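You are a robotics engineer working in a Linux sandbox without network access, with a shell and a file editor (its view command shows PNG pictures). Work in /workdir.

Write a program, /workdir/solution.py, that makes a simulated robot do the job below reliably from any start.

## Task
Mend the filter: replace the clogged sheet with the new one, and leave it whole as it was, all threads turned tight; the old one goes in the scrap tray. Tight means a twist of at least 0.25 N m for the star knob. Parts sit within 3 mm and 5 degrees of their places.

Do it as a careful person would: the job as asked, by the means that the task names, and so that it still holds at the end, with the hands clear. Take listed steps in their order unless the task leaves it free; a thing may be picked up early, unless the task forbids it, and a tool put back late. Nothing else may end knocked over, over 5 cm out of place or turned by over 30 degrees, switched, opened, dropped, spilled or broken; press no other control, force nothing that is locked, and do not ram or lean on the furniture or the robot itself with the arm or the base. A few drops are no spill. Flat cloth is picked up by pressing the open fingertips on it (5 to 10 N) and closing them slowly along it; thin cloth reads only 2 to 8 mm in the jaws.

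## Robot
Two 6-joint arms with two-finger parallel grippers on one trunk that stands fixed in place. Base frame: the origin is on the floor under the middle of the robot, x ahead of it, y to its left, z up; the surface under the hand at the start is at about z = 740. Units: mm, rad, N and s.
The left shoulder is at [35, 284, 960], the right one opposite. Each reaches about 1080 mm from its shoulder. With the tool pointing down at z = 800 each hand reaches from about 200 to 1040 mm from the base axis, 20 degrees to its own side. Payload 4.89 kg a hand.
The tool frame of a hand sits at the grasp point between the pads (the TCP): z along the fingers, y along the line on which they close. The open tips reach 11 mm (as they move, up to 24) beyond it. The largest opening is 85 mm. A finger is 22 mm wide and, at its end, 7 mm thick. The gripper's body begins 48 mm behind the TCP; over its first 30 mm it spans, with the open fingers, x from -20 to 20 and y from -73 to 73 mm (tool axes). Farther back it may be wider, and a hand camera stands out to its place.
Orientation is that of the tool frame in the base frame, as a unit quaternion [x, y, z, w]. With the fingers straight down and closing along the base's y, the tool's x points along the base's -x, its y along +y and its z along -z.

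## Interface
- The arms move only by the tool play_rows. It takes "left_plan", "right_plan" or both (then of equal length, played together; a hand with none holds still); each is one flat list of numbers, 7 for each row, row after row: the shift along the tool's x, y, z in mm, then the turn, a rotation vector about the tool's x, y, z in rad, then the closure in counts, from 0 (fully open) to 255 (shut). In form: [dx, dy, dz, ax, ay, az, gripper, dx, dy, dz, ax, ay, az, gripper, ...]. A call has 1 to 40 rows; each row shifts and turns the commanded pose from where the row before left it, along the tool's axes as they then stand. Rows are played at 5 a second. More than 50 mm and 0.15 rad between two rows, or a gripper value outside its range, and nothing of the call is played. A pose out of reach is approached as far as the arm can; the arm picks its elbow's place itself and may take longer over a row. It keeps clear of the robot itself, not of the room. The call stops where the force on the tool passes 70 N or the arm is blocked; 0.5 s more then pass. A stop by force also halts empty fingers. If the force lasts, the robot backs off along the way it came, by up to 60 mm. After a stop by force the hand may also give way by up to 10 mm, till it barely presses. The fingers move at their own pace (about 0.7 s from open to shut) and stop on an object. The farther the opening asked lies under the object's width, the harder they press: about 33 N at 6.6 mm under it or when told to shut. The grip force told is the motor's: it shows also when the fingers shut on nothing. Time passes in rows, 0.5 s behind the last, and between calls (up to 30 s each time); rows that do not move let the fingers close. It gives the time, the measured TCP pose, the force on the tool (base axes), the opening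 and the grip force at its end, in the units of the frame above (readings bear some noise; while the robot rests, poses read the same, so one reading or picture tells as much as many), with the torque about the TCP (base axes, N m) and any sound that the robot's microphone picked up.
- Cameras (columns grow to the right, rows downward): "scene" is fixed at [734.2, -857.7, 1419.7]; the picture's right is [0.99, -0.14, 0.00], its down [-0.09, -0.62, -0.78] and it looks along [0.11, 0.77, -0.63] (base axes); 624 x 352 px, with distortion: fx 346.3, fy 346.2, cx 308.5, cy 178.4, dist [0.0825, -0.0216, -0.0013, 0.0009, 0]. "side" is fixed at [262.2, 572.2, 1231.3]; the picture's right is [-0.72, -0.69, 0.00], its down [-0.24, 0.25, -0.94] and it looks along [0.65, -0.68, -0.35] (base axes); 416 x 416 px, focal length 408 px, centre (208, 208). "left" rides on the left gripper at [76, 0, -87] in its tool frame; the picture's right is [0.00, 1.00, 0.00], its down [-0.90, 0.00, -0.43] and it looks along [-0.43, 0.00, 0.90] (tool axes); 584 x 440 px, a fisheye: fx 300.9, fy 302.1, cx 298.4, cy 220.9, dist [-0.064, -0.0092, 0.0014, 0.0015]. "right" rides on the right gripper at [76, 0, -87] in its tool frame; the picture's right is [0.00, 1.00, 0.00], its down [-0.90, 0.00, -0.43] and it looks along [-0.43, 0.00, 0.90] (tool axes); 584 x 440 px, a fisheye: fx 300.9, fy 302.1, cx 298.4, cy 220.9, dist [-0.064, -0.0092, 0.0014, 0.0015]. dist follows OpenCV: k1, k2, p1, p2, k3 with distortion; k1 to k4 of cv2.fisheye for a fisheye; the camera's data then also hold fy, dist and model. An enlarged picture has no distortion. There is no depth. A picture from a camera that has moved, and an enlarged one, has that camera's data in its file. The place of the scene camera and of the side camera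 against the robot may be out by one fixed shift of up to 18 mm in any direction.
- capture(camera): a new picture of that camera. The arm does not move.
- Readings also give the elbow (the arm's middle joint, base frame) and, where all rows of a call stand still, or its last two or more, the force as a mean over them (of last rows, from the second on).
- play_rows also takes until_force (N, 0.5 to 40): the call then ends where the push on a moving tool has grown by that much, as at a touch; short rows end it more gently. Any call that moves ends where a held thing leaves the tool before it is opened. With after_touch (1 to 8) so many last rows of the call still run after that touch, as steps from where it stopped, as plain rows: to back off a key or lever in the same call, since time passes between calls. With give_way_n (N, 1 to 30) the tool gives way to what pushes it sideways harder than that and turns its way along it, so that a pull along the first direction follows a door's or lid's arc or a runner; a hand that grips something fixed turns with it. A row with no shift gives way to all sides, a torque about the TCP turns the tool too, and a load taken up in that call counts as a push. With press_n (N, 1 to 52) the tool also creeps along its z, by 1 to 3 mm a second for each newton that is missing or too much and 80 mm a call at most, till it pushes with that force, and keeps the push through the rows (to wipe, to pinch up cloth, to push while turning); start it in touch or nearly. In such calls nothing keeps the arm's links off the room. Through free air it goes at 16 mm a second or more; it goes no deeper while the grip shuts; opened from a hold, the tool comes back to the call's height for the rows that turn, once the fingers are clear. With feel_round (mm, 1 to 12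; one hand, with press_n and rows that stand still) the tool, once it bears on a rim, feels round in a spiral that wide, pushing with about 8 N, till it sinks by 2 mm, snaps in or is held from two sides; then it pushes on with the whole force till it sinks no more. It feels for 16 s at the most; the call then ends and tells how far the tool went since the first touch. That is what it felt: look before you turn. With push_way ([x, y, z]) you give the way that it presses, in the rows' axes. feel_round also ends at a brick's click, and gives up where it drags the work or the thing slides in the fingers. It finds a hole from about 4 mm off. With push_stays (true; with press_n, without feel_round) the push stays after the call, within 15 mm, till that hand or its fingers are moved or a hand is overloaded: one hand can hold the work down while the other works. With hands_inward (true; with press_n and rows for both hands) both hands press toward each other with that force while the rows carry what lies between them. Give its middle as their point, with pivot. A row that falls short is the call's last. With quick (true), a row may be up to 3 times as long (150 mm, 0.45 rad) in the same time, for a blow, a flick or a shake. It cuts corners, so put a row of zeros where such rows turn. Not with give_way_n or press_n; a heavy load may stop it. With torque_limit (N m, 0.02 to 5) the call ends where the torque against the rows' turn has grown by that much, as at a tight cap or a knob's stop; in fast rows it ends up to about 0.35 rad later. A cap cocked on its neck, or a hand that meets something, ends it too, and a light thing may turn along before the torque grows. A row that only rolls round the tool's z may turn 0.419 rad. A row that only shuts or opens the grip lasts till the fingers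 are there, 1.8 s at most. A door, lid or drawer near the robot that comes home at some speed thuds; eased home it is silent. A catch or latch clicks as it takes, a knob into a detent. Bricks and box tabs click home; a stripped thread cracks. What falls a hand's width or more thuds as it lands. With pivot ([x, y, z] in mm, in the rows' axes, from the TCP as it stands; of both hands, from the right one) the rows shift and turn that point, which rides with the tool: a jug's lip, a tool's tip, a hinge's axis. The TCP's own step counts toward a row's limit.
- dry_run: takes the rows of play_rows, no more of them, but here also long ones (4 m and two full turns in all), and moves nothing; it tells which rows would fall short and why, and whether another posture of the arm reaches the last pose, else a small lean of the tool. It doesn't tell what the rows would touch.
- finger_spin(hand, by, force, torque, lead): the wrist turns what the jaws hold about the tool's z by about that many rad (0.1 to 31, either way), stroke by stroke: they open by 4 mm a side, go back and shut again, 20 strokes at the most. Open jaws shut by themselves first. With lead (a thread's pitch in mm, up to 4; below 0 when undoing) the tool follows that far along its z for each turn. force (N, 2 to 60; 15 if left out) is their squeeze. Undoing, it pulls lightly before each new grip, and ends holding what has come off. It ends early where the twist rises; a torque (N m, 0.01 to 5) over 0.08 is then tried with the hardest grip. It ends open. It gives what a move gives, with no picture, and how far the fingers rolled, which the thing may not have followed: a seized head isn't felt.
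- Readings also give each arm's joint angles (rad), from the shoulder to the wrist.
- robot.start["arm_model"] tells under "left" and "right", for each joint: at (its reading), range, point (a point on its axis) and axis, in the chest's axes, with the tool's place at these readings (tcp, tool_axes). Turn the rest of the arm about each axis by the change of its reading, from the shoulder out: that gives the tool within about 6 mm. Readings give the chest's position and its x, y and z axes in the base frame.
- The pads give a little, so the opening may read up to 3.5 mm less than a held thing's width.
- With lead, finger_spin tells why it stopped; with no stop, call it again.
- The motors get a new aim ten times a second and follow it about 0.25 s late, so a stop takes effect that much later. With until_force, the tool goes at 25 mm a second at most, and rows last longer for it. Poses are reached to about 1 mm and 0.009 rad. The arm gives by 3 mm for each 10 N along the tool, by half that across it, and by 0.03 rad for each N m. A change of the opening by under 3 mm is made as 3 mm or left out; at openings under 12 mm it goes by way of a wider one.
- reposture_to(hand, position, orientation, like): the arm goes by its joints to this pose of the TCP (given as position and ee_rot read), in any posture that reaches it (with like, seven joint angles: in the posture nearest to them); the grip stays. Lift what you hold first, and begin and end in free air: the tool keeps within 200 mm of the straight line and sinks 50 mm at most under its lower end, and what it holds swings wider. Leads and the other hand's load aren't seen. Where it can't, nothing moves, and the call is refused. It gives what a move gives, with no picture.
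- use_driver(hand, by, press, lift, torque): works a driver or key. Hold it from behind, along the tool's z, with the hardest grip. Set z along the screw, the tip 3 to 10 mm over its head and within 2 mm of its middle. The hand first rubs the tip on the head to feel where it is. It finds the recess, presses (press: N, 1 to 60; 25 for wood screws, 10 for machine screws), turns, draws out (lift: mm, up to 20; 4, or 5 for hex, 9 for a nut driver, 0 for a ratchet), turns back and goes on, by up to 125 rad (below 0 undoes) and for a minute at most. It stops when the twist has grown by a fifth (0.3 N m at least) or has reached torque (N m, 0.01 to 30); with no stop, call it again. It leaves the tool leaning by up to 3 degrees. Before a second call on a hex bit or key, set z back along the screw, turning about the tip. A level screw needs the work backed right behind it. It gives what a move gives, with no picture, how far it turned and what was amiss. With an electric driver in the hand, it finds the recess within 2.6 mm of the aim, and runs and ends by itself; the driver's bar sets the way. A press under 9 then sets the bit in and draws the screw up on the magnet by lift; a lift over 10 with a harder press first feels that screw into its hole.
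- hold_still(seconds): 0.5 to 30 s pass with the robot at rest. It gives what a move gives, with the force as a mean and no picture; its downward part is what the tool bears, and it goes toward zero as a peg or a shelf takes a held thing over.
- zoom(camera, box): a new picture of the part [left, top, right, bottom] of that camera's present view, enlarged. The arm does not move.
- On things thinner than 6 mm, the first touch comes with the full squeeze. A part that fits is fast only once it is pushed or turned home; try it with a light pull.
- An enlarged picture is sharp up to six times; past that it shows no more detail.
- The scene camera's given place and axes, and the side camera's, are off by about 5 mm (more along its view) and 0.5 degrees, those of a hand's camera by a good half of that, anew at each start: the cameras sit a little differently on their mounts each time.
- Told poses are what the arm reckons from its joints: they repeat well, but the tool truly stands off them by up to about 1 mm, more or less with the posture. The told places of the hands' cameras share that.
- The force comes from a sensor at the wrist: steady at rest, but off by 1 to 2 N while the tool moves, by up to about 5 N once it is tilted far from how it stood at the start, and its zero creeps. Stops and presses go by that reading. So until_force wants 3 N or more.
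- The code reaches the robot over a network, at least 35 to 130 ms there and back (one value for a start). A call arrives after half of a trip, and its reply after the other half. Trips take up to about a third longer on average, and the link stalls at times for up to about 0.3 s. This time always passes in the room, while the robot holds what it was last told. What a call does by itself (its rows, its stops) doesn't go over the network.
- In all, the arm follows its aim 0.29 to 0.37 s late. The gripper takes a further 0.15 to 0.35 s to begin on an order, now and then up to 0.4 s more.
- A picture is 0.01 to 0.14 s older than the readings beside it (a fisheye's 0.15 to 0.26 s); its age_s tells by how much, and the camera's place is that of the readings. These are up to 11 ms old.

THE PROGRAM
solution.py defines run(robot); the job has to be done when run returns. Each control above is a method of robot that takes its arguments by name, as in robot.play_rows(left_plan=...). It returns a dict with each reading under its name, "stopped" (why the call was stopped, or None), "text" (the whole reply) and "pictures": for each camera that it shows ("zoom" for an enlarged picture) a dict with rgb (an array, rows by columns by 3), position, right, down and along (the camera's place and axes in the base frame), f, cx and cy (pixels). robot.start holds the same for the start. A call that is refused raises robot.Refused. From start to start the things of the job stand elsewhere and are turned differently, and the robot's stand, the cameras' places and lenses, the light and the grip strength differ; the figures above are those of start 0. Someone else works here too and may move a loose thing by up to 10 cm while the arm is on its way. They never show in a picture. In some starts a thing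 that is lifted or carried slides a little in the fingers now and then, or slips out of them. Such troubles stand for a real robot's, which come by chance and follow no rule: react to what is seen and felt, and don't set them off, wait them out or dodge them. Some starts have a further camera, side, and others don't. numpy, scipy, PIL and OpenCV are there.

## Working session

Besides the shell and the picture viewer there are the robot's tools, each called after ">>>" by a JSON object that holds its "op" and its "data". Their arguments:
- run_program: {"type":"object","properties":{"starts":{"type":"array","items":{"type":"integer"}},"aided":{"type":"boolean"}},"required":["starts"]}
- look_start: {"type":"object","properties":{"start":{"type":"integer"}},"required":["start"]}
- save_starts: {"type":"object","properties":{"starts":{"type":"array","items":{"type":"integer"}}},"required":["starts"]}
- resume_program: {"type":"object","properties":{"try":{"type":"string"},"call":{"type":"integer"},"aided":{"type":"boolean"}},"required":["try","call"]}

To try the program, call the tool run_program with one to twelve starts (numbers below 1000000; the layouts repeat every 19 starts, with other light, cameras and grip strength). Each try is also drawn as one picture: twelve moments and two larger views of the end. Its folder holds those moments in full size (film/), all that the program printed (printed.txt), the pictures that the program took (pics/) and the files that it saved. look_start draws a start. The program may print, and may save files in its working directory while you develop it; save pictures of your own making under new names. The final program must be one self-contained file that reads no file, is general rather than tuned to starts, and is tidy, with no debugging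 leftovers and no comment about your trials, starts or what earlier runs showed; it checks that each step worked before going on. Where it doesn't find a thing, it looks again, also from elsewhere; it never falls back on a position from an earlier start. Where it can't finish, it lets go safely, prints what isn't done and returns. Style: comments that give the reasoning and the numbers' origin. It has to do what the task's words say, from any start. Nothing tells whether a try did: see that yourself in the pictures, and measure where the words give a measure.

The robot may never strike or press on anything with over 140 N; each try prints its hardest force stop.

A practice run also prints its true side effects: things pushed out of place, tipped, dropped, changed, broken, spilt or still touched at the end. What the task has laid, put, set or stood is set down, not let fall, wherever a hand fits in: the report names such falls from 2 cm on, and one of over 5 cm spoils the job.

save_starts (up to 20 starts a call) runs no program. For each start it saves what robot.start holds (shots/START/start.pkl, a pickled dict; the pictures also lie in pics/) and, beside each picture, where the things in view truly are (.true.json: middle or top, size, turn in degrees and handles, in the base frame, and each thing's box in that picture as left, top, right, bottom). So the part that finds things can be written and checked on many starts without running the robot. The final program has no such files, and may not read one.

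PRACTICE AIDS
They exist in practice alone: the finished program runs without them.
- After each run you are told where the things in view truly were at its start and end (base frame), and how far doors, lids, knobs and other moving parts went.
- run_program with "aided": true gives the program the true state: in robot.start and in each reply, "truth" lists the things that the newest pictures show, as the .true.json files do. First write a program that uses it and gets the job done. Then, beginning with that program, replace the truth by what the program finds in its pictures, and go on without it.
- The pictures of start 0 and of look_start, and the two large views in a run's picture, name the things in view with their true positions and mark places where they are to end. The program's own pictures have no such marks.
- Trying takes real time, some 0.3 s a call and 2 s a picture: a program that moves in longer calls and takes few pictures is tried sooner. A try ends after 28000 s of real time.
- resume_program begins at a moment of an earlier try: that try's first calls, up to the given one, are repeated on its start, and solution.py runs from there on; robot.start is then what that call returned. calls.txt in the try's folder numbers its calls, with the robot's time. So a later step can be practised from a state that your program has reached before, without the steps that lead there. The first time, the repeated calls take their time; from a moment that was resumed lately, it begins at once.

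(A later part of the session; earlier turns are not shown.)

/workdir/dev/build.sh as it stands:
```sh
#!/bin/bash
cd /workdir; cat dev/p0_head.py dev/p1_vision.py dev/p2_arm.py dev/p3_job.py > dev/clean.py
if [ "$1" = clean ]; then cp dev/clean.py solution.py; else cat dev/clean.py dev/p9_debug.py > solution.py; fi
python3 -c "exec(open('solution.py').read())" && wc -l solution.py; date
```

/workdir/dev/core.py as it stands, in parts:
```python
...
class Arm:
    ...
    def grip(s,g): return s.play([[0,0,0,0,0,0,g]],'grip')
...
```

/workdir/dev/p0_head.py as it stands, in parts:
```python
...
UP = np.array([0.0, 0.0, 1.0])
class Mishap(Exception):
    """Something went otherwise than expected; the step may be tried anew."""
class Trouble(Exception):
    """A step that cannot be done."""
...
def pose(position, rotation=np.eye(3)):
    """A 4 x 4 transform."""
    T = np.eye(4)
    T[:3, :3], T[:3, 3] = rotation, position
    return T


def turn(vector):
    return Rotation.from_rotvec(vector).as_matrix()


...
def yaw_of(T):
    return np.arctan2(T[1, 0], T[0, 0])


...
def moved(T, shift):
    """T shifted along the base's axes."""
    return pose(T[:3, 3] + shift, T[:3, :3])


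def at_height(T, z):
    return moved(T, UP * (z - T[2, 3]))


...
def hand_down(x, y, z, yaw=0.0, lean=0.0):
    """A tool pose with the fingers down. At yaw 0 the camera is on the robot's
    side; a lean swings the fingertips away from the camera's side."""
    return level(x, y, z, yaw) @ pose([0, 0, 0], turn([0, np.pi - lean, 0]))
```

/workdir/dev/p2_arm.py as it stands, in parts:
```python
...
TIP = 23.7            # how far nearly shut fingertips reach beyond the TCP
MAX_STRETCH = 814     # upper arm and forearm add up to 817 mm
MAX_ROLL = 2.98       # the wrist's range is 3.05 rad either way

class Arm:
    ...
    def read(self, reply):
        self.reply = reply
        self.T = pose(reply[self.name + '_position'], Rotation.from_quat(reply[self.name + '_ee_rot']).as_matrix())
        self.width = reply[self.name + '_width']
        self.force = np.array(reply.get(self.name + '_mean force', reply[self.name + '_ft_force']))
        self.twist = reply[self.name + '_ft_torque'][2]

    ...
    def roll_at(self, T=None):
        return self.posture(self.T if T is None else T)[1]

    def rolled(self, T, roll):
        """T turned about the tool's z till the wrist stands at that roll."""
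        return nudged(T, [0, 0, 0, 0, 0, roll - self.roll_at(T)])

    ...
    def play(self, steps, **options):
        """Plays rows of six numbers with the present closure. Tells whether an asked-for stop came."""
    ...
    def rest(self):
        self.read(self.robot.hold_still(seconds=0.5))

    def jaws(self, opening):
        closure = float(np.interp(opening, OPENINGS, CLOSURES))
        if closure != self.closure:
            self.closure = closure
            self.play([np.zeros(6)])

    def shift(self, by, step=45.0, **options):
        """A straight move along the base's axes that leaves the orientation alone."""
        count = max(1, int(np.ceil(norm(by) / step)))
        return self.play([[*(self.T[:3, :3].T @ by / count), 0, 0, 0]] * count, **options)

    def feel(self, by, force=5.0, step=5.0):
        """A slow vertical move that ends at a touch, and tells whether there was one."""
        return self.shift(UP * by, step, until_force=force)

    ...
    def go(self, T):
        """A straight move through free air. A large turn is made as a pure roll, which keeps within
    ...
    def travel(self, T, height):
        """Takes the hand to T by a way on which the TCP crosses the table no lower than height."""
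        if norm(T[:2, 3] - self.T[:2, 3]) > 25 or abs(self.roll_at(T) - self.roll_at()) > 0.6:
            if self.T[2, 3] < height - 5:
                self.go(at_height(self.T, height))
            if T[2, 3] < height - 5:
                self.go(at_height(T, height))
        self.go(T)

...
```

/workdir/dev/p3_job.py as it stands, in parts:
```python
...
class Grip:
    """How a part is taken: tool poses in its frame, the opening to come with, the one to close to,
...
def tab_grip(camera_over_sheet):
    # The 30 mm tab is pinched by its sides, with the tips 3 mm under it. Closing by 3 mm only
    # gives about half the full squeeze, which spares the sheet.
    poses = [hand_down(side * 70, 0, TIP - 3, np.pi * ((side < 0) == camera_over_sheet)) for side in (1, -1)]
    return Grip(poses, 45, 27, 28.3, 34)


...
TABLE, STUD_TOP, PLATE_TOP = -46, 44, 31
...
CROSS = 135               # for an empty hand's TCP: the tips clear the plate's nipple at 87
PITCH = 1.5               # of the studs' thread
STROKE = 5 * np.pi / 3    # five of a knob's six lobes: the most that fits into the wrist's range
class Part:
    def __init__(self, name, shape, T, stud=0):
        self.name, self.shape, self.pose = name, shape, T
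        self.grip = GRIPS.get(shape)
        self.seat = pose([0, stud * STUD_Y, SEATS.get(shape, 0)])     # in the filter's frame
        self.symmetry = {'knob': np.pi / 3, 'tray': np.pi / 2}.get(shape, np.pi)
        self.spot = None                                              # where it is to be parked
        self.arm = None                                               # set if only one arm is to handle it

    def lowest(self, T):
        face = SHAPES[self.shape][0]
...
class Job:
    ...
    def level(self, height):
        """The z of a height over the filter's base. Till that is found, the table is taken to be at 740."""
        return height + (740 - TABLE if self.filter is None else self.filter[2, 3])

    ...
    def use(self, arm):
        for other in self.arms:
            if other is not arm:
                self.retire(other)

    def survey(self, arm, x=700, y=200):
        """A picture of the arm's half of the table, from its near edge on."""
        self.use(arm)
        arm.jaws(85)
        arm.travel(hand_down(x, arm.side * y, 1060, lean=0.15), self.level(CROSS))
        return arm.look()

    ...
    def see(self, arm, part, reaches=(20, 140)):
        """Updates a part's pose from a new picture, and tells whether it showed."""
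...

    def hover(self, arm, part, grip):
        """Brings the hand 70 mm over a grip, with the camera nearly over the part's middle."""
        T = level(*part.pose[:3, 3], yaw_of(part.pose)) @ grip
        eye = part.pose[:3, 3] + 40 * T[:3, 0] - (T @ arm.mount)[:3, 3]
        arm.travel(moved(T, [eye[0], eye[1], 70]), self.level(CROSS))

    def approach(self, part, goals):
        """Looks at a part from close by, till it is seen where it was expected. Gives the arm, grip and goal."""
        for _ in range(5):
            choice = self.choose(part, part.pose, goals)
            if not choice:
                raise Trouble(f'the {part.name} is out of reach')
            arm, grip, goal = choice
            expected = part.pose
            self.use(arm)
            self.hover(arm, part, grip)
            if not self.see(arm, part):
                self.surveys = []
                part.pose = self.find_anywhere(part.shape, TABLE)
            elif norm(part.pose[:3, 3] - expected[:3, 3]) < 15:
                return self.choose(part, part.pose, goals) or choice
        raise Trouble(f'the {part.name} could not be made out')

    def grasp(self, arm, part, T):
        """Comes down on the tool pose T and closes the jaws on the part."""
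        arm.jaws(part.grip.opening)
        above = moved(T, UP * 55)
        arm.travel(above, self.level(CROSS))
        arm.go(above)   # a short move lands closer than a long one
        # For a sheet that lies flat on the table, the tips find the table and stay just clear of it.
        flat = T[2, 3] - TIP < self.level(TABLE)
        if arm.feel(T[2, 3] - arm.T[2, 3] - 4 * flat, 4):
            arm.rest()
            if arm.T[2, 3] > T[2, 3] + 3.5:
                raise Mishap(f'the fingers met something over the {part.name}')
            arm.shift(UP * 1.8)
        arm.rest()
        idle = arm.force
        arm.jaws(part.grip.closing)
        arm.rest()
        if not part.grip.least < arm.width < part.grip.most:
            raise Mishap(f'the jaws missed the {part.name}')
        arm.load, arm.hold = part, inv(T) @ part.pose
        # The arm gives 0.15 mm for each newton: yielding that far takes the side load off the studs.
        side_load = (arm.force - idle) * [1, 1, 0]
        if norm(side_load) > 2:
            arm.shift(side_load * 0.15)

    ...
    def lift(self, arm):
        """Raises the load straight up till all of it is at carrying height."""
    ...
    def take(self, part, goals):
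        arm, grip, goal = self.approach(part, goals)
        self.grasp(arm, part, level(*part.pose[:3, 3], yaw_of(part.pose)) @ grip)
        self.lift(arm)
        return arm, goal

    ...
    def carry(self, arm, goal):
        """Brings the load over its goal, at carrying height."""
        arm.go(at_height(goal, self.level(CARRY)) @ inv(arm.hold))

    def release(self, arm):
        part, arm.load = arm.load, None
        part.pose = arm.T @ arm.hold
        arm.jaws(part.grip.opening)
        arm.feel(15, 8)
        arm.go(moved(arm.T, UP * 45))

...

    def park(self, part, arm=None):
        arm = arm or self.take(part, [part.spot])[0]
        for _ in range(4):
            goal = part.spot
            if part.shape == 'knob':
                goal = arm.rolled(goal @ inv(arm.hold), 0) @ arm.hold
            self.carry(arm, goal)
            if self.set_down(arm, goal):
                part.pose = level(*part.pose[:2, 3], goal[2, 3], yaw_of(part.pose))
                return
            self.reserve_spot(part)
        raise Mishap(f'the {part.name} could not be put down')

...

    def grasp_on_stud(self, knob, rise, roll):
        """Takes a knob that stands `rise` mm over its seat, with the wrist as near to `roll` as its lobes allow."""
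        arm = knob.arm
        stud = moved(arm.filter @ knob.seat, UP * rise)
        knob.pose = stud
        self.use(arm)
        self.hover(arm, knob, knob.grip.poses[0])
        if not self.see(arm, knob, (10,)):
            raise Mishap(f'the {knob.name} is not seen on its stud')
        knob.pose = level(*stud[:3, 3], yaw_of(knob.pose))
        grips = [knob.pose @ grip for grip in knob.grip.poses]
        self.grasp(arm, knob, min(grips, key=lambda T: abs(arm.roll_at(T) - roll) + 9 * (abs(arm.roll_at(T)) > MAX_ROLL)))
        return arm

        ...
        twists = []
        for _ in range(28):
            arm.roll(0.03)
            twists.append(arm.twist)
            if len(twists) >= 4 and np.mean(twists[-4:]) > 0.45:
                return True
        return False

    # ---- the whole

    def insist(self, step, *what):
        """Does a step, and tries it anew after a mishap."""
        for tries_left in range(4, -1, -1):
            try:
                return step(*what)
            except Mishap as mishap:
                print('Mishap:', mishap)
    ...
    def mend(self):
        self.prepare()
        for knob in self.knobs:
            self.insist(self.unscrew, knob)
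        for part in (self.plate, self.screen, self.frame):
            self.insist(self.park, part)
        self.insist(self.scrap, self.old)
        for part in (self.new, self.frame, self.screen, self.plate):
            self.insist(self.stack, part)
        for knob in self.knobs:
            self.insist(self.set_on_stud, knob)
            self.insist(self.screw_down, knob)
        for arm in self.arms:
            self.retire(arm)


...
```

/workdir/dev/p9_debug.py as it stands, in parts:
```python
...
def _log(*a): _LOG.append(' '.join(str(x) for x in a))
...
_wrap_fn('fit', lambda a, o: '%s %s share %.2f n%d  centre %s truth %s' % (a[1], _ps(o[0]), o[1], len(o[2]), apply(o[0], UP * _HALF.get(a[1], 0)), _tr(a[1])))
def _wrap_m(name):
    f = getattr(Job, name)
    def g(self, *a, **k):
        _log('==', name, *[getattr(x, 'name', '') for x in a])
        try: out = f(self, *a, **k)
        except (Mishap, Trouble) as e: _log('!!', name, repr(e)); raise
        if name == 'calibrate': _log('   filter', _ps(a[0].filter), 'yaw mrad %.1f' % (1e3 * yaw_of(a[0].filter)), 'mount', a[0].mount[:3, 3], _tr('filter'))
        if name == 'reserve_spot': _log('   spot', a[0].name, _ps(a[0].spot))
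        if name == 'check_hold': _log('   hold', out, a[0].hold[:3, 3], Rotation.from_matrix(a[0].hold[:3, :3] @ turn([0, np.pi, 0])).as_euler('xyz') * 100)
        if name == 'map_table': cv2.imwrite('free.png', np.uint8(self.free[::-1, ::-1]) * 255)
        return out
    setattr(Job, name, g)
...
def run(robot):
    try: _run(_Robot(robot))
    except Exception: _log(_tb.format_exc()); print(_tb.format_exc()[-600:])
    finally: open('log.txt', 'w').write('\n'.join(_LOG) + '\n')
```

```bash
cd /workdir/dev; cp p3_job.py p3_v1.py; python3 - <<'E'
import re
s=open('p2_arm.py').read()
s=s.replace("MAX_ROLL = 2.98 ","MAX_ROLL = 3.02 ")
s=s.replace("if norm(T[:2, 3] - self.T[:2, 3]) > 25 or abs","if norm(T[:2, 3] - self.T[:2, 3]) > 50 or abs")
open('p2_arm.py','w').write(s)
s=open('p3_job.py').read()
s=s.replace("hand_down(side * 70, 0, TIP - 3","hand_down(side * 72, 0, TIP - 3").replace("Grip(poses, 45, 27","Grip(poses, 43, 27")
a=s.index("    def grasp_on_stud"); b=s.index("    # ---- the whole")
new='''    def rise_of(self, knob):
        """Sees that a knob is on its stud, and feels how far it stands over its seat."""
        arm = knob.arm
        seat = arm.filter @ knob.seat
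        knob.pose = moved(seat, UP * knob.rise)
        self.use(arm)
        self.hover(arm, knob, arm.rolled(seat @ knob.grip.poses[0], 0), 80)
        if not self.see(arm, knob, (10,)):
            raise Mishap(f'the {knob.name} is not seen on its stud')
        arm.jaws(0)
        arm.go(arm.rolled(seat @ hand_down(0, 0, KNOB_TOP + TIP + 22), arm.roll_at()))
        if not arm.feel(-28, 4, 2.5):
            raise Mishap(f'the {knob.name} is not felt on its stud')
        arm.rest()
        knob.rise = arm.T[2, 3] - TIP - KNOB_TOP - seat[2, 3]
        knob.pose = level(*seat[:2, 3], seat[2, 3] + knob.rise, yaw_of(knob.pose))
        arm.shift(UP * 35)
        return knob.rise

    def grasp_on_stud(self, knob, roll):
        """Takes a knob on its stud, with the wrist as near to `roll` as its lobes allow."""
        arm = knob.arm
        grips = [knob.pose @ grip for grip in knob.grip.poses]
        self.grasp(arm, knob, min(grips, key=lambda T: abs(arm.roll_at(T) - roll) + 9 * (abs(arm.roll_at(T)) > MAX_ROLL)))
        return arm

    def regrip(self, arm, by, z):
        """Opens the jaws, rolls back by whole lobes and takes the knob again, with the TCP at z."""
        knob, arm.load = arm.load, None
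        arm.jaws(knob.grip.opening)
        arm.roll(by, arm.T[2, 3] - z)
        arm.jaws(knob.grip.closing)
        if not knob.grip.least < arm.width < knob.grip.most:
            raise Mishap(f'the jaws missed the {knob.name}')
        arm.load = knob

    def unscrew(self, knob):
        """Turns a knob till it comes off, and lifts it."""
        self.rise_of(knob)
        arm = self.grasp_on_stud(knob, 2.4)
        z = arm.T[2, 3]
        for _ in range(16):
            by = -MAX_ROLL - arm.roll_at()
            z -= by / (2 * np.pi) * PITCH
            arm.roll(by, arm.T[2, 3] - z)
            # A light pull tells whether the thread still holds.
            if not arm.feel(12, 6, 3):
                knob.on_stud = False
                return self.lift(arm)
            self.regrip(arm, STROKE, z)
        raise Trouble(f'the {knob.name} does not come off')

    def take_off(self, knob):
        if knob.on_stud:
            self.unscrew(knob)
        self.park(knob)

    def set_on_stud(self, knob):
        """Stands a knob on its stud, onto which it sinks by some 4 mm before the thread begins."""
        arm, _ = self.take(knob, [self.filter @ knob.seat])
        stud = arm.rolled(arm.filter @ knob.seat @ inv(arm.hold), arm.roll_at()) @ arm.hold
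        top = arm.filter[2, 3] + STUD_TOP
        self.carry(arm, stud)
        for _ in range(2):
            arm.go(at_height(stud, top + 4) @ inv(arm.hold))
        arm.feel(-14, 6, 1.5)
        arm.rest()
        if (arm.T @ arm.hold)[2, 3] > top - 1.5:
            arm.play([np.zeros(6)] * 2, press_n=6, feel_round=5)
        self.release(arm)
        knob.on_stud, knob.rise = True, THREAD

    def screw_down(self, knob):
        """Turns a knob that is on its stud till it is tight."""
        arm = self.grasp_on_stud(knob, -2.4)
        seated = arm.T[2, 3] - knob.rise
        rise, to_catch = knob.rise, 2.5 * np.pi * (knob.rise > THREAD - 2)
        for _ in range(16):
            roll = arm.roll_at()
            by = MAX_ROLL - roll
            lead = min(by / (2 * np.pi) * PITCH, max(rise, 0))
            if to_catch > 0:
                # Pressed lightly, the thread catches within a turn.
                stopped = arm.roll(by, press_n=4, torque_limit=0.2)
            else:
                # Near the seat the rows are slow, to stop in time.
                stopped = arm.roll(by, lead, 0.41 if rise - lead > 1.2 else 0.14, torque_limit=0.2)
            to_catch -= arm.roll_at() - roll
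            rise -= lead * (arm.roll_at() - roll) / by
            if stopped and self.tighten(arm, seated + rise):
                break
            self.regrip(arm, -np.pi / 3 * int((arm.roll_at() + MAX_ROLL) / (np.pi / 3)), seated + rise)
        else:
            raise Mishap(f'the {knob.name} does not get tight')
        self.release(arm)
        knob.rise = rise

    def tighten(self, arm, z):
        """Turns on in small steps till the twist is 0.5 N m, twice what is asked, and tells whether the knob
        got tight. Single readings scatter by 0.15 N m, so four are averaged. Weak jaws ride over the lobes
        before that, and then a lesser twist has to do."""
        if arm.roll_at() > MAX_ROLL - 0.9:
            self.regrip(arm, -np.pi, z)
        twists, most = [0, 0, 0], 0
        for _ in range(28):
            arm.roll(0.03)
            twists.append(arm.twist)
            most = max(most, np.mean(twists[-4:]))
            if most > 0.5:
                break
        return most > 0.38

    def put_on(self, knob):
        if not knob.on_stud:
            self.set_on_stud(knob)
        self.rise_of(knob)
        self.screw_down(knob)

    def make_sure(self, knob):
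        """Drawing one side of the plate down eases the other, so each knob is tried once more."""
        if self.rise_of(knob) > 2.5:
            raise Trouble(f'the {knob.name} does not sit down on the plate')
        arm = self.grasp_on_stud(knob, 0)
        tight = self.tighten(arm, arm.T[2, 3])
        self.release(arm)
        if not tight:
            self.put_on(knob)

'''
s=s[:a]+new+s[b:]
s=s.replace("PITCH = 1.5 ","KNOB_TOP, THREAD = 33, 9    # a knob's height, and how far it rises till it is off\nPITCH = 1.5 ")
s=s.replace("""# set if only one arm is to handle it
""","""# set if only one arm is to handle it
        self.on_stud, self.rise = True, 0.0                           # of a knob: how far over its seat
""")
s=s.replace('''    def hover(self, arm, part, grip):
        """Brings the hand 70 mm over a grip, with the camera nearly over the part's middle."""
        T = level(*part.pose[:3, 3], yaw_of(part.pose)) @ grip
        eye = part.pose[:3, 3] + 40 * T[:3, 0] - (T @ arm.mount)[:3, 3]
        arm.travel(moved(T, [eye[0], eye[1], 70]), self.level(CROSS))
''','''    def hover(self, arm, part, T, height=70):
        """Brings the hand over the tool pose T, with the camera nearly over the part's middle."""
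        eye = part.pose[:3, 3] + 40 * T[:3, 0] - (T @ arm.mount)[:3, 3]
        arm.travel(moved(T, [eye[0], eye[1], height]), self.level(CROSS))
''')
s=s.replace("self.hover(arm, part, grip)","self.hover(arm, part, level(*part.pose[:3, 3], yaw_of(part.pose)) @ grip)")
s=s.replace('''    def park(self, part, arm=None):
        arm = arm or self.take(part, [part.spot])[0]
''','''    def park(self, part):
        arm = part.arm if part.arm and part.arm.load else self.take(part, [part.spot])[0]
''')
s=s.replace("self.insist(self.unscrew, knob)","self.insist(self.take_off, knob)")
s=s.replace('''            self.insist(self.set_on_stud, knob)
            self.insist(self.screw_down, knob)
''','''            self.insist(self.put_on, knob)
        for knob in self.knobs:
            self.insist(self.make_sure, knob)
''')
s=s.replace('''        arm.jaws(part.grip.opening)
        above = moved''','''        self.use(arm)
        arm.jaws(part.grip.opening)
        above = moved''')
open('p3_job.py','w').write(s)
s=open('p9_debug.py').read()
s=s.replace("        if name == 'map_table'","        if name in ('rise_of', 'tighten'): _log('   ->', name, out)\n        if name == 'map_table'")
s=s.replace("def _wrap_m(name):","""_VIEWS = []
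_look = Arm.look
def look(self):
    v = _look(self); _VIEWS.append((self.robot.n, self.name, v.camera, self.T, {k: list(t) for k, t in _TRUTH.items()})); return v
Arm.look = look
def _wrap_m(name):""")
s=s.replace("    finally: open(","    finally: _pk.dump(_VIEWS, open('views.pkl', 'wb')); open(")
open('p9_debug.py','w').write(s)
E
./build.sh
```

```text
1067 solution.py
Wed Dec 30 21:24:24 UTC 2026
```

>>> {"op": "run_program", "data": {"starts": [1,2,4,5,6,8,9,10,11,12,14,15], "aided": true}}

```text
start 1: the program ran to its end; ended at 464 s after 270 calls; force stops 0; side effects: none; picture: runs/016_start1/film.png
truly, at the start (base frame, mm): new sheet middle [881.0, 352.0, 758.0], turned -65.0 degrees; hop screen middle [810.0, 0.0, 806.0], turned -90.0 degrees; filter frame middle [810.0, 0.0, 797.0], turned -90.0 degrees; pressure plate middle [810.0, 0.0, 840.0], turned -90.0 degrees; star knob middle [810.0, 68.0, 833.0], turned -90.0 degrees; star knob middle [810.0, -68.0, 833.0], turned -90.0 degrees; clogged sheet middle [810.0, 0.0, 788.0], turned -90.0 degrees; scrap tray top [830.0, -320.0, 744.0], turned -90.0 degrees; scrap tray middle [830.0, -320.0, 755.0], turned -90.0 degrees; sheet rest middle [791.0, 309.0, 748.0], turned -65.0 degrees
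truly, at the end (base frame, mm): new sheet middle [881.0, 352.0, 758.0], turned -65.0 degrees; hop screen middle [810.0, 0.0, 806.0], turned -90.0 degrees; filter frame middle [810.0, 0.0, 797.0], turned -90.0 degrees; pressure plate middle [810.0, 0.0, 840.0], turned -90.0 degrees; star knob middle [627.0, 168.0, 756.0], turned 18.0 degrees; star knob middle [752.0, -508.0, 756.0], turned -46.0 degrees; clogged sheet middle [810.0, 0.0, 788.0], turned -90.0 degrees; scrap tray top [830.0, -320.0, 744.0], turned -90.0 degrees; scrap tray middle [830.0, -320.0, 755.0], turned -90.0 degrees
Mishap: the plate has left the fingers
Not done: the plate could not be made out

start 2: the program ran to its end; ended at 1144 s after 686 calls; force stops 0; side effects: none; picture: runs/016_start2/film.png
truly, at the start (base frame, mm): new sheet middle [908.0, 428.0, 758.0], turned -82.0 degrees; hop screen middle [860.0, 100.0, 806.0], turned -90.0 degrees; filter frame middle [860.0, 100.0, 797.0], turned -90.0 degrees; pressure plate middle [860.0, 100.0, 840.0], turned -90.0 degrees; star knob middle [860.0, 168.0, 833.0], turned -90.0 degrees; star knob middle [860.0, 32.0, 833.0], turned -90.0 degrees; clogged sheet middle [860.0, 100.0, 788.0], turned -90.0 degrees; scrap tray top [880.0, -220.0, 744.0], turned -90.0 degrees
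truly, at the end (base frame, mm): new sheet middle [860.0, 101.0, 788.0], turned -90.0 degrees; hop screen middle [860.0, 100.0, 806.0], turned -90.0 degrees; filter frame middle [860.0, 99.0, 797.0], turned -90.0 degrees; pressure plate middle [860.0, 100.0, 840.0], turned -90.0 degrees; star knob middle [860.0, 168.0, 833.0], turned -47.0 degrees; star knob middle [860.0, 32.0, 833.0], turned -13.0 degrees; clogged sheet middle [880.0, -220.0, 746.0], turned -90.0 degrees; scrap tray top [880.0, -220.0, 744.0], turned -90.0 degrees
Done.

start 4: the program ran to its end; ended at 1204 s after 717 calls; force stops 0; side effects: none; picture: runs/016_start4/film.png
truly, at the start (base frame, mm): new sheet middle [884.0, 193.0, 758.0], turned -95.0 degrees; hop screen middle [810.0, 0.0, 806.0], turned -90.0 degrees; filter frame middle [810.0, 0.0, 797.0], turned -90.0 degrees; pressure plate middle [810.0, 0.0, 840.0], turned -90.0 degrees; star knob middle [810.0, 68.0, 833.0], turned -90.0 degrees; star knob middle [810.0, -68.0, 833.0], turned -90.0 degrees; clogged sheet middle [810.0, 0.0, 788.0], turned -90.0 degrees; scrap tray top [830.0, -320.0, 744.0], turned -90.0 degrees; sheet rest middle [784.0, 201.0, 748.0], turned -95.0 degrees
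truly, at the end (base frame, mm): new sheet middle [809.0, 0.0, 788.0], turned -90.0 degrees; hop screen middle [810.0, 1.0, 806.0], turned -90.0 degrees; filter frame middle [810.0, 0.0, 797.0], turned -90.0 degrees; pressure plate middle [809.0, 0.0, 840.0], turned -90.0 degrees; star knob middle [810.0, 68.0, 833.0], turned 4.0 degrees; star knob middle [810.0, -68.0, 833.0], turned -34.0 degrees; clogged sheet middle [830.0, -320.0, 746.0], turned -90.0 degrees; scrap tray top [830.0, -320.0, 744.0], turned -90.0 degrees
Mishap: the jaws missed the screen
Done.

start 5: the program ran to its end; ended at 1068 s after 670 calls; force stops 0; side effects: none; picture: runs/016_start5/film.png
truly, at the start (base frame, mm): new sheet middle [898.0, 378.0, 758.0], turned -82.0 degrees; hop screen middle [810.0, 100.0, 806.0], turned -90.0 degrees; filter frame middle [810.0, 100.0, 797.0], turned -90.0 degrees; pressure plate middle [810.0, 100.0, 840.0], turned -90.0 degrees; star knob middle [810.0, 168.0, 833.0], turned -90.0 degrees; star knob middle [810.0, 32.0, 833.0], turned -90.0 degrees; clogged sheet middle [810.0, 100.0, 788.0], turned -90.0 degrees; scrap tray top [830.0, -220.0, 744.0], turned -90.0 degrees; sheet rest middle [799.0, 365.0, 748.0], turned -82.0 degrees
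truly, at the end (base frame, mm): new sheet middle [809.0, 100.0, 788.0], turned -90.0 degrees; hop screen middle [809.0, 99.0, 806.0], turned -90.0 degrees; filter frame middle [810.0, 100.0, 797.0], turned -90.0 degrees; pressure plate middle [809.0, 101.0, 840.0], turned -90.0 degrees; star knob middle [810.0, 168.0, 833.0], turned -44.0 degrees; star knob middle [810.0, 32.0, 833.0], turned -8.0 degrees; clogged sheet middle [830.0, -220.0, 746.0], turned -90.0 degrees; scrap tray top [830.0, -220.0, 744.0], turned -90.0 degrees
Done.

start 6: the program ran to its end; ended at 1095 s after 725 calls; force stops 0; side effects: none; picture: runs/016_start6/film.png
truly, at the start (base frame, mm): new sheet middle [863.0, 316.0, 758.0], turned -107.0 degrees; hop screen middle [810.0, 100.0, 806.0], turned -90.0 degrees; filter frame middle [810.0, 100.0, 797.0], turned -90.0 degrees; pressure plate middle [810.0, 100.0, 840.0], turned -90.0 degrees; star knob middle [810.0, 168.0, 833.0], turned -90.0 degrees; star knob middle [810.0, 32.0, 833.0], turned -90.0 degrees; clogged sheet middle [810.0, 100.0, 788.0], turned -90.0 degrees; scrap tray top [830.0, -220.0, 744.0], turned -90.0 degrees; sheet rest middle [767.0, 345.0, 748.0], turned -107.0 degrees
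truly, at the end (base frame, mm): new sheet middle [810.0, 100.0, 788.0], turned -90.0 degrees; hop screen middle [809.0, 100.0, 806.0], turned -90.0 degrees; filter frame middle [810.0, 100.0, 797.0], turned -90.0 degrees; pressure plate middle [810.0, 99.0, 840.0], turned -90.0 degrees; star knob middle [810.0, 168.0, 833.0], turned -45.0 degrees; star knob middle [810.0, 32.0, 833.0], turned -12.0 degrees; clogged sheet middle [830.0, -220.0, 746.0], turned -90.0 degrees; scrap tray top [830.0, -220.0, 744.0], turned -90.0 degrees; sheet rest middle [767.0, 345.0, 748.0], turned -107.0 degrees
Mishap: the old sheet does not go into the tray
Done.

start 8: the program ran to its end; ended at 1054 s after 680 calls; force stops 0; side effects: none; picture: runs/016_start8/film.png
truly, at the start (base frame, mm): new sheet middle [921.0, 315.0, 758.0], turned -72.0 degrees; hop screen middle [860.0, 50.0, 806.0], turned -90.0 degrees; filter frame middle [860.0, 50.0, 797.0], turned -90.0 degrees; pressure plate middle [860.0, 50.0, 840.0], turned -90.0 degrees; star knob middle [860.0, 118.0, 833.0], turned -90.0 degrees; star knob middle [860.0, -18.0, 833.0], turned -90.0 degrees; clogged sheet middle [860.0, 50.0, 788.0], turned -90.0 degrees; scrap tray top [880.0, -270.0, 744.0], turned -90.0 degrees
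truly, at the end (base frame, mm): new sheet middle [860.0, 51.0, 788.0], turned -90.0 degrees; hop screen middle [860.0, 49.0, 806.0], turned -90.0 degrees; filter frame middle [860.0, 49.0, 797.0], turned -90.0 degrees; pressure plate middle [860.0, 50.0, 840.0], turned -90.0 degrees; star knob middle [860.0, 118.0, 833.0], turned -49.0 degrees; star knob middle [860.0, -18.0, 833.0], turned -25.0 degrees; clogged sheet middle [880.0, -270.0, 746.0], turned -90.0 degrees; scrap tray top [880.0, -270.0, 744.0], turned -90.0 degrees
Done.

start 9: the program ran to its end; ended at 1182 s after 747 calls; force stops 0; side effects: none; picture: runs/016_start9/film.png
truly, at the start (base frame, mm): new sheet middle [850.0, 251.0, 758.0], turned -97.0 degrees; hop screen middle [810.0, 50.0, 806.0], turned -90.0 degrees; filter frame middle [810.0, 50.0, 797.0], turned -90.0 degrees; pressure plate middle [810.0, 50.0, 840.0], turned -90.0 degrees; star knob middle [810.0, 118.0, 833.0], turned -90.0 degrees; star knob middle [810.0, -18.0, 833.0], turned -90.0 degrees; clogged sheet middle [810.0, 50.0, 788.0], turned -90.0 degrees; scrap tray top [830.0, -270.0, 744.0], turned -90.0 degrees; sheet rest middle [750.0, 262.0, 748.0], turned -97.0 degrees; scrap tray middle [830.0, -270.0, 755.0], turned -90.0 degrees
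truly, at the end (base frame, mm): new sheet middle [810.0, 50.0, 788.0], turned -90.0 degrees; hop screen middle [810.0, 49.0, 806.0], turned -90.0 degrees; filter frame middle [810.0, 50.0, 797.0], turned -90.0 degrees; pressure plate middle [809.0, 50.0, 840.0], turned -90.0 degrees; star knob middle [810.0, 118.0, 833.0], turned 9.0 degrees; star knob middle [810.0, -18.0, 833.0], turned -38.0 degrees; clogged sheet middle [830.0, -271.0, 746.0], turned -90.0 degrees; scrap tray top [830.0, -270.0, 744.0], turned -90.0 degrees; sheet rest middle [750.0, 262.0, 748.0], turned -97.0 degrees
Mishap: the old sheet does not go into the tray
Done.

start 10: the program ran to its end; ended at 1086 s after 689 calls; force stops 0; side effects: none; picture: runs/016_start10/film.png
truly, at the start (base frame, mm): new sheet middle [893.0, 153.0, 758.0], turned -80.0 degrees; hop screen middle [860.0, -50.0, 806.0], turned -90.0 degrees; filter frame middle [860.0, -50.0, 797.0], turned -90.0 degrees; pressure plate middle [860.0, -50.0, 840.0], turned -90.0 degrees; star knob middle [860.0, 18.0, 833.0], turned -90.0 degrees; star knob middle [860.0, -118.0, 833.0], turned -90.0 degrees; clogged sheet middle [860.0, -50.0, 788.0], turned -90.0 degrees; scrap tray top [880.0, -370.0, 744.0], turned -90.0 degrees; scrap tray middle [880.0, -370.0, 755.0], turned -90.0 degrees
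truly, at the end (base frame, mm): new sheet middle [860.0, -51.0, 788.0], turned -90.0 degrees; hop screen middle [860.0, -49.0, 806.0], turned -90.0 degrees; filter frame middle [860.0, -51.0, 797.0], turned -90.0 degrees; pressure plate middle [860.0, -51.0, 840.0], turned -90.0 degrees; star knob middle [860.0, 18.0, 833.0], turned 2.0 degrees; star knob middle [860.0, -118.0, 833.0], turned -40.0 degrees; clogged sheet middle [879.0, -371.0, 746.0], turned -90.0 degrees; scrap tray top [880.0, -370.0, 744.0], turned -90.0 degrees
Done.

start 11: the program ran to its end; ended at 1114 s after 685 calls; force stops 0; side effects: none; picture: runs/016_start11/film.png
truly, at the start (base frame, mm): new sheet middle [974.0, 242.0, 758.0], turned -98.0 degrees; hop screen middle [810.0, 0.0, 806.0], turned -90.0 degrees; filter frame middle [810.0, 0.0, 797.0], turned -90.0 degrees; pressure plate middle [810.0, 0.0, 840.0], turned -90.0 degrees; star knob middle [810.0, 68.0, 833.0], turned -90.0 degrees; star knob middle [810.0, -68.0, 833.0], turned -90.0 degrees; clogged sheet middle [810.0, 0.0, 788.0], turned -90.0 degrees; scrap tray top [830.0, -320.0, 744.0], turned -90.0 degrees
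truly, at the end (base frame, mm): new sheet middle [809.0, 1.0, 788.0], turned -90.0 degrees; hop screen middle [810.0, 0.0, 806.0], turned -90.0 degrees; filter frame middle [811.0, 0.0, 797.0], turned -90.0 degrees; pressure plate middle [810.0, 0.0, 840.0], turned -90.0 degrees; star knob middle [810.0, 68.0, 833.0], turned 4.0 degrees; star knob middle [810.0, -68.0, 833.0], turned -38.0 degrees; clogged sheet middle [831.0, -322.0, 746.0], turned -90.0 degrees; scrap tray top [830.0, -320.0, 744.0], turned -90.0 degrees
Done.

start 12: the program ran to its end; ended at 1164 s after 745 calls; force stops 0; side effects: none; picture: runs/016_start12/film.png
truly, at the start (base frame, mm): new sheet middle [863.0, 242.0, 758.0], turned -88.0 degrees; hop screen middle [810.0, 0.0, 806.0], turned -90.0 degrees; filter frame middle [810.0, 0.0, 797.0], turned -90.0 degrees; pressure plate middle [810.0, 0.0, 840.0], turned -90.0 degrees; star knob middle [810.0, 68.0, 833.0], turned -90.0 degrees; star knob middle [810.0, -68.0, 833.0], turned -90.0 degrees; clogged sheet middle [810.0, 0.0, 788.0], turned -90.0 degrees; scrap tray top [830.0, -320.0, 744.0], turned -90.0 degrees; scrap tray middle [830.0, -320.0, 755.0], turned -90.0 degrees; sheet rest middle [763.0, 239.0, 748.0], turned -88.0 degrees
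truly, at the end (base frame, mm): new sheet middle [810.0, 1.0, 788.0], turned -90.0 degrees; hop screen middle [811.0, -1.0, 806.0], turned -90.0 degrees; filter frame middle [809.0, 0.0, 797.0], turned -90.0 degrees; pressure plate middle [810.0, 0.0, 840.0], turned -90.0 degrees; star knob middle [810.0, 68.0, 833.0], turned 5.0 degrees; star knob middle [810.0, -68.0, 833.0], turned -37.0 degrees; clogged sheet middle [830.0, -322.0, 746.0], turned -90.0 degrees; scrap tray top [830.0, -320.0, 744.0], turned -90.0 degrees
Mishap: the old sheet does not go into the tray
Done.

start 14: the program ran to its end; ended at 1115 s after 686 calls; force stops 0; side effects: none; picture: runs/016_start14/film.png
truly, at the start (base frame, mm): new sheet middle [894.0, 277.0, 758.0], turned -105.0 degrees; hop screen middle [810.0, 0.0, 806.0], turned -90.0 degrees; filter frame middle [810.0, 0.0, 797.0], turned -90.0 degrees; pressure plate middle [810.0, 0.0, 840.0], turned -90.0 degrees; star knob middle [810.0, 68.0, 833.0], turned -90.0 degrees; star knob middle [810.0, -68.0, 833.0], turned -90.0 degrees; clogged sheet middle [810.0, 0.0, 788.0], turned -90.0 degrees; scrap tray top [830.0, -320.0, 744.0], turned -90.0 degrees; sheet rest middle [798.0, 302.0, 748.0], turned -105.0 degrees
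truly, at the end (base frame, mm): new sheet middle [809.0, 0.0, 788.0], turned -90.0 degrees; hop screen middle [811.0, -1.0, 806.0], turned -90.0 degrees; filter frame middle [810.0, 0.0, 797.0], turned -90.0 degrees; pressure plate middle [810.0, 0.0, 840.0], turned -90.0 degrees; star knob middle [810.0, 68.0, 833.0], turned 6.0 degrees; star knob middle [810.0, -68.0, 833.0], turned -41.0 degrees; clogged sheet middle [830.0, -319.0, 746.0], turned -90.0 degrees; scrap tray top [830.0, -320.0, 744.0], turned -90.0 degrees
Done.

start 15: the program ran to its end; ended at 1113 s after 702 calls; force stops 0; side effects: none; picture: runs/016_start15/film.png
truly, at the start (base frame, mm): new sheet middle [876.0, 276.0, 758.0], turned -105.0 degrees; hop screen middle [810.0, 0.0, 806.0], turned -90.0 degrees; filter frame middle [810.0, 0.0, 797.0], turned -90.0 degrees; pressure plate middle [810.0, 0.0, 840.0], turned -90.0 degrees; star knob middle [810.0, 68.0, 833.0], turned -90.0 degrees; star knob middle [810.0, -68.0, 833.0], turned -90.0 degrees; clogged sheet middle [810.0, 0.0, 788.0], turned -90.0 degrees; scrap tray top [830.0, -320.0, 744.0], turned -90.0 degrees; sheet rest middle [779.0, 302.0, 748.0], turned -105.0 degrees; scrap tray middle [830.0, -320.0, 755.0], turned -90.0 degrees
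truly, at the end (base frame, mm): new sheet middle [809.0, 0.0, 788.0], turned -90.0 degrees; hop screen middle [809.0, 0.0, 806.0], turned -90.0 degrees; filter frame middle [810.0, -1.0, 797.0], turned -90.0 degrees; pressure plate middle [810.0, -1.0, 840.0], turned -90.0 degrees; star knob middle [810.0, 68.0, 833.0], turned 5.0 degrees; star knob middle [810.0, -68.0, 833.0], turned -35.0 degrees; clogged sheet middle [830.0, -320.0, 746.0], turned -90.0 degrees; scrap tray top [830.0, -320.0, 744.0], turned -90.0 degrees
Mishap: the jaws missed the screen
Done.
```

```bash
cd /workdir; awk '/== park plate/,0' runs/016_start1/log.txt | cut -c1-240 | head -60
```

```text
== park plate
== take plate 
== approach plate 
  #195 345s l 2r [ -0.48   0.39 -85.6    0.     0.     0.  ] g80 > [626.7, 167.7, 920.7] q 0.002 F [0.0, 0.0, -0.4] M 0.01 w 58.3 0.0  
  #196 347s l 7r [ 155.33  245.93 -159.22    0.      0.01   -0.2 ] g80 > [500.2, 430.0, 1080.0] q -0.339 F [0.0, -0.4, -0.3] M 0.02 w 58.3 0.1  
== hover right plate 
  #197 348s r 2r [0.   0.   0.   0.   0.   0.67] g80 > [500.0, -429.0, 1079.2] q 0.344 F [1.2, -0.2, 0.4] M -0.01 w 58.3 0.0  
  #198 352s r 12r [-164.74  514.92  157.86   -0.     -0.     -0.67] g80 > [841.3, 2.9, 920.8] q 0.344 F [0.4, -0.3, 0.0] M 0.01 w 58.3 0.0  
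  #199 353s r 1r [-2.05 -1.17  6.01 -0.01 -0.   -0.  ] g80 > [844.0, 1.4, 915.2] q 0.339 F [0.8, 0.5, 0.9] M 0.01 w 58.3 0.0  
== see right plate
  #200 354s r still > [843.9, 1.5, 915.3] q 0.339 F [0.6, 0.72, 0.85] M 0.01 w 58.3 0.2  
  #201 capture right
    search plate r20 (810.9 0.2 807.8 y0.4 t0.000) 0.46
    fit plate (810.1 0.2 808.4 y-0.1 t0.002) share 0.77 n198  centre [810.12   0.24 840.94] truth [([810.0, 0.0, 840.0], 0.0, 0)]
== grasp right plate 
  #202 355s r 1r [0. 0. 0. 0. 0. 0.] g101 > [843.9, 1.5, 915.3] q 0.339 F [0.58, 0.72, 0.89] M 0.01 w 51.1 0.1  
  #203 356s r 1r [33.83 -1.36 14.78  0.01  0.    0.  ] g101 > [810.7, 0.3, 900.5] q 0.354 F [0.5, 0.1, 0.6] M 0.01 w 51.1 0.0  
  #204 357s r 1r [ 0.6  -0.11  0.06 -0.    0.    0.  ] g101 > [810.0, -0.2, 900.3] q 0.351 F [0.7, -0.2, 0.4] M 0.01 w 51.1 0.1  
  #205 360s r 11r [-0.33 -0.11 54.86  0.    0.    0.  ] g101 until_f=4 > [809.6, -0.2, 845.5] q 0.351 F [0.0, -0.2, 0.3] M 0.01 w 51.1 0.0  
  #206 361s r still > [809.6, -0.2, 845.6] q 0.351 F [0.16, -0.39, 0.53] M 0.01 w 51.1 0.0  
  #207 363s r 1r [0. 0. 0. 0. 0. 0.] g255 > [809.6, -0.2, 845.6] q 0.353 F [0.16, -0.27, 0.89] M 0.02 w 31.7 38.7  
  #208 364s r still > [809.6, -0.2, 845.6] q 0.353 F [0.2, -0.26, 1.02] M 0.03 w 31.7 38.6  
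== lift right
  #209 366s r 7r [  0.14   0.14 -34.63   0.     0.     0.  ] g255 until_f=18 > [809.4, 0.1, 878.4] q 0.354 F [0.1, 0.3, -0.4] M -0.01 w 11.2 39.0 STOP in row 7 (right hand): the held thing left the tool; the commanded pose is now the measur
!! lift Mishap('the plate has left the fingers')
!! take Mishap('the plate has left the fingers')
!! park Mishap('the plate has left the fingers')
== let_go
  #210 368s r 1r [0. 0. 0. 0. 0. 0.] g101 > [809.5, 0.1, 878.4] q 0.354 F [0.19, 0.37, -0.67] M 0.0 w 51.5 0.1  
  #211 370s r 4r [  0.1    0.03 -17.4    0.     0.     0.  ] g101 until_f=10 > [809.7, 0.1, 896.0] q 0.354 F [0.5, -0.3, 0.0] M -0.02 w 51.5 0.0  
== park plate
== take plate 
== approach plate 
== hover right plate 
  #212 371s r 2r [-32.19   1.4   49.06   0.    -0.01  -0.  ] g101 > [841.5, 1.1, 847.3] q 0.342 F [0.2, -0.1, -0.1] M 0.0 w 51.5 0.0  
== see right plate
  #213 372s r still > [841.3, 1.1, 847.0] q 0.344 F [0.16, -0.04, -0.03] M -0.01 w 51.5 0.1  
  #214 capture right
    search plate r20 (829.2 0.2 739.8 y-90.0 t0.000) 0.16
    search plate r140 (834.2 -79.8 739.8 y-90.0 t0.000) 0.25
== find_anywhere  
== survey right  
  #215 374s r 1r [0. 0. 0. 0. 0. 0.] g0 > [841.3, 1.0, 847.0] q 0.344 F [0.17, 0.0, -0.01] M 0.01 w 84.2 0.2  
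  #216 375s r 2r [ -0.3   0.  -73.8   0.    0.    0. ] g0 > [841.6, 0.9, 920.3] q 0.344 F [-0.4, 0.5, 0.0] M -0.01 w 84.2 0.0  
  #217 377s r 6r [ 132.13 -200.73 -148.69    0.     -0.15   -0.  ] g0 > [700.1, -199.2, 1060.6] q 0.138 F [0.1, 0.1, 0.0] M 0.0 w 84.2 0.0  
  #218 378s r still > [700.3, -198.9, 1060.7] q 0.138 F [0.17, 0.23, -0.1] M -0.01 w 84.2 0.1  
  #219 capture right
    search plate r480 (891.0 365.4 739.8 y26.0 t0.000) 0.30
    fit plate (887.7 361.1 743.0 y26.2 t0.031) share 0.90 n212  centre [887.32 360.18 775.47] truth [([810.0, 0.0, 840.0], 0.0, 0)]
  #220 382s r 7r [ 198.18 -230.91  -35.21   -0.      0.15    0.  ] g0 > [499.4, -429.5, 1079.0] q -0.335 F [0.5, -0.2, 0.3] M 0.01 w 84.2 0.3  
== hover left plate 
  #221 383s l 2r [ 0.    0.    0.    0.    0.   -0.69] g80 > [501.3, 430.1, 1080.1] q 0.358 F [0.0, 0.0, 0.0] M 0.03 w 58.3 0.0  
  #222 386s l 10r [-319.78 -275.91  158.65   -0.     -0.      0.23] g80 > [920.2, 375.8, 921.1] q 0.351 F [-0.1, 0.1, -0.1] M 0.01 w 58.3 0.1  
  #223 388s l 2r [-1.02  0.19 74.3   0.   -0.   -0.  ] g80 > [921.8, 375.7, 847.0] q 0.351 F [0.2, -0.1, 0.2] M 0.03 w 58.3 0.0  
== see left plate
  #224 390s l still > [921.7, 375.7, 846.8] q 0.351 F [0.15, -0.09, 0.18] M 0.03 w 58.3 0.1  
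  #225 capture left
    search plate r20 (882.7 356.1 739.8 y26.5 t0.000) 0.22
    search plate r140 (882.7 356.1 739.8 y26.5 t0.000) 0.22
== find_anywhere  
```

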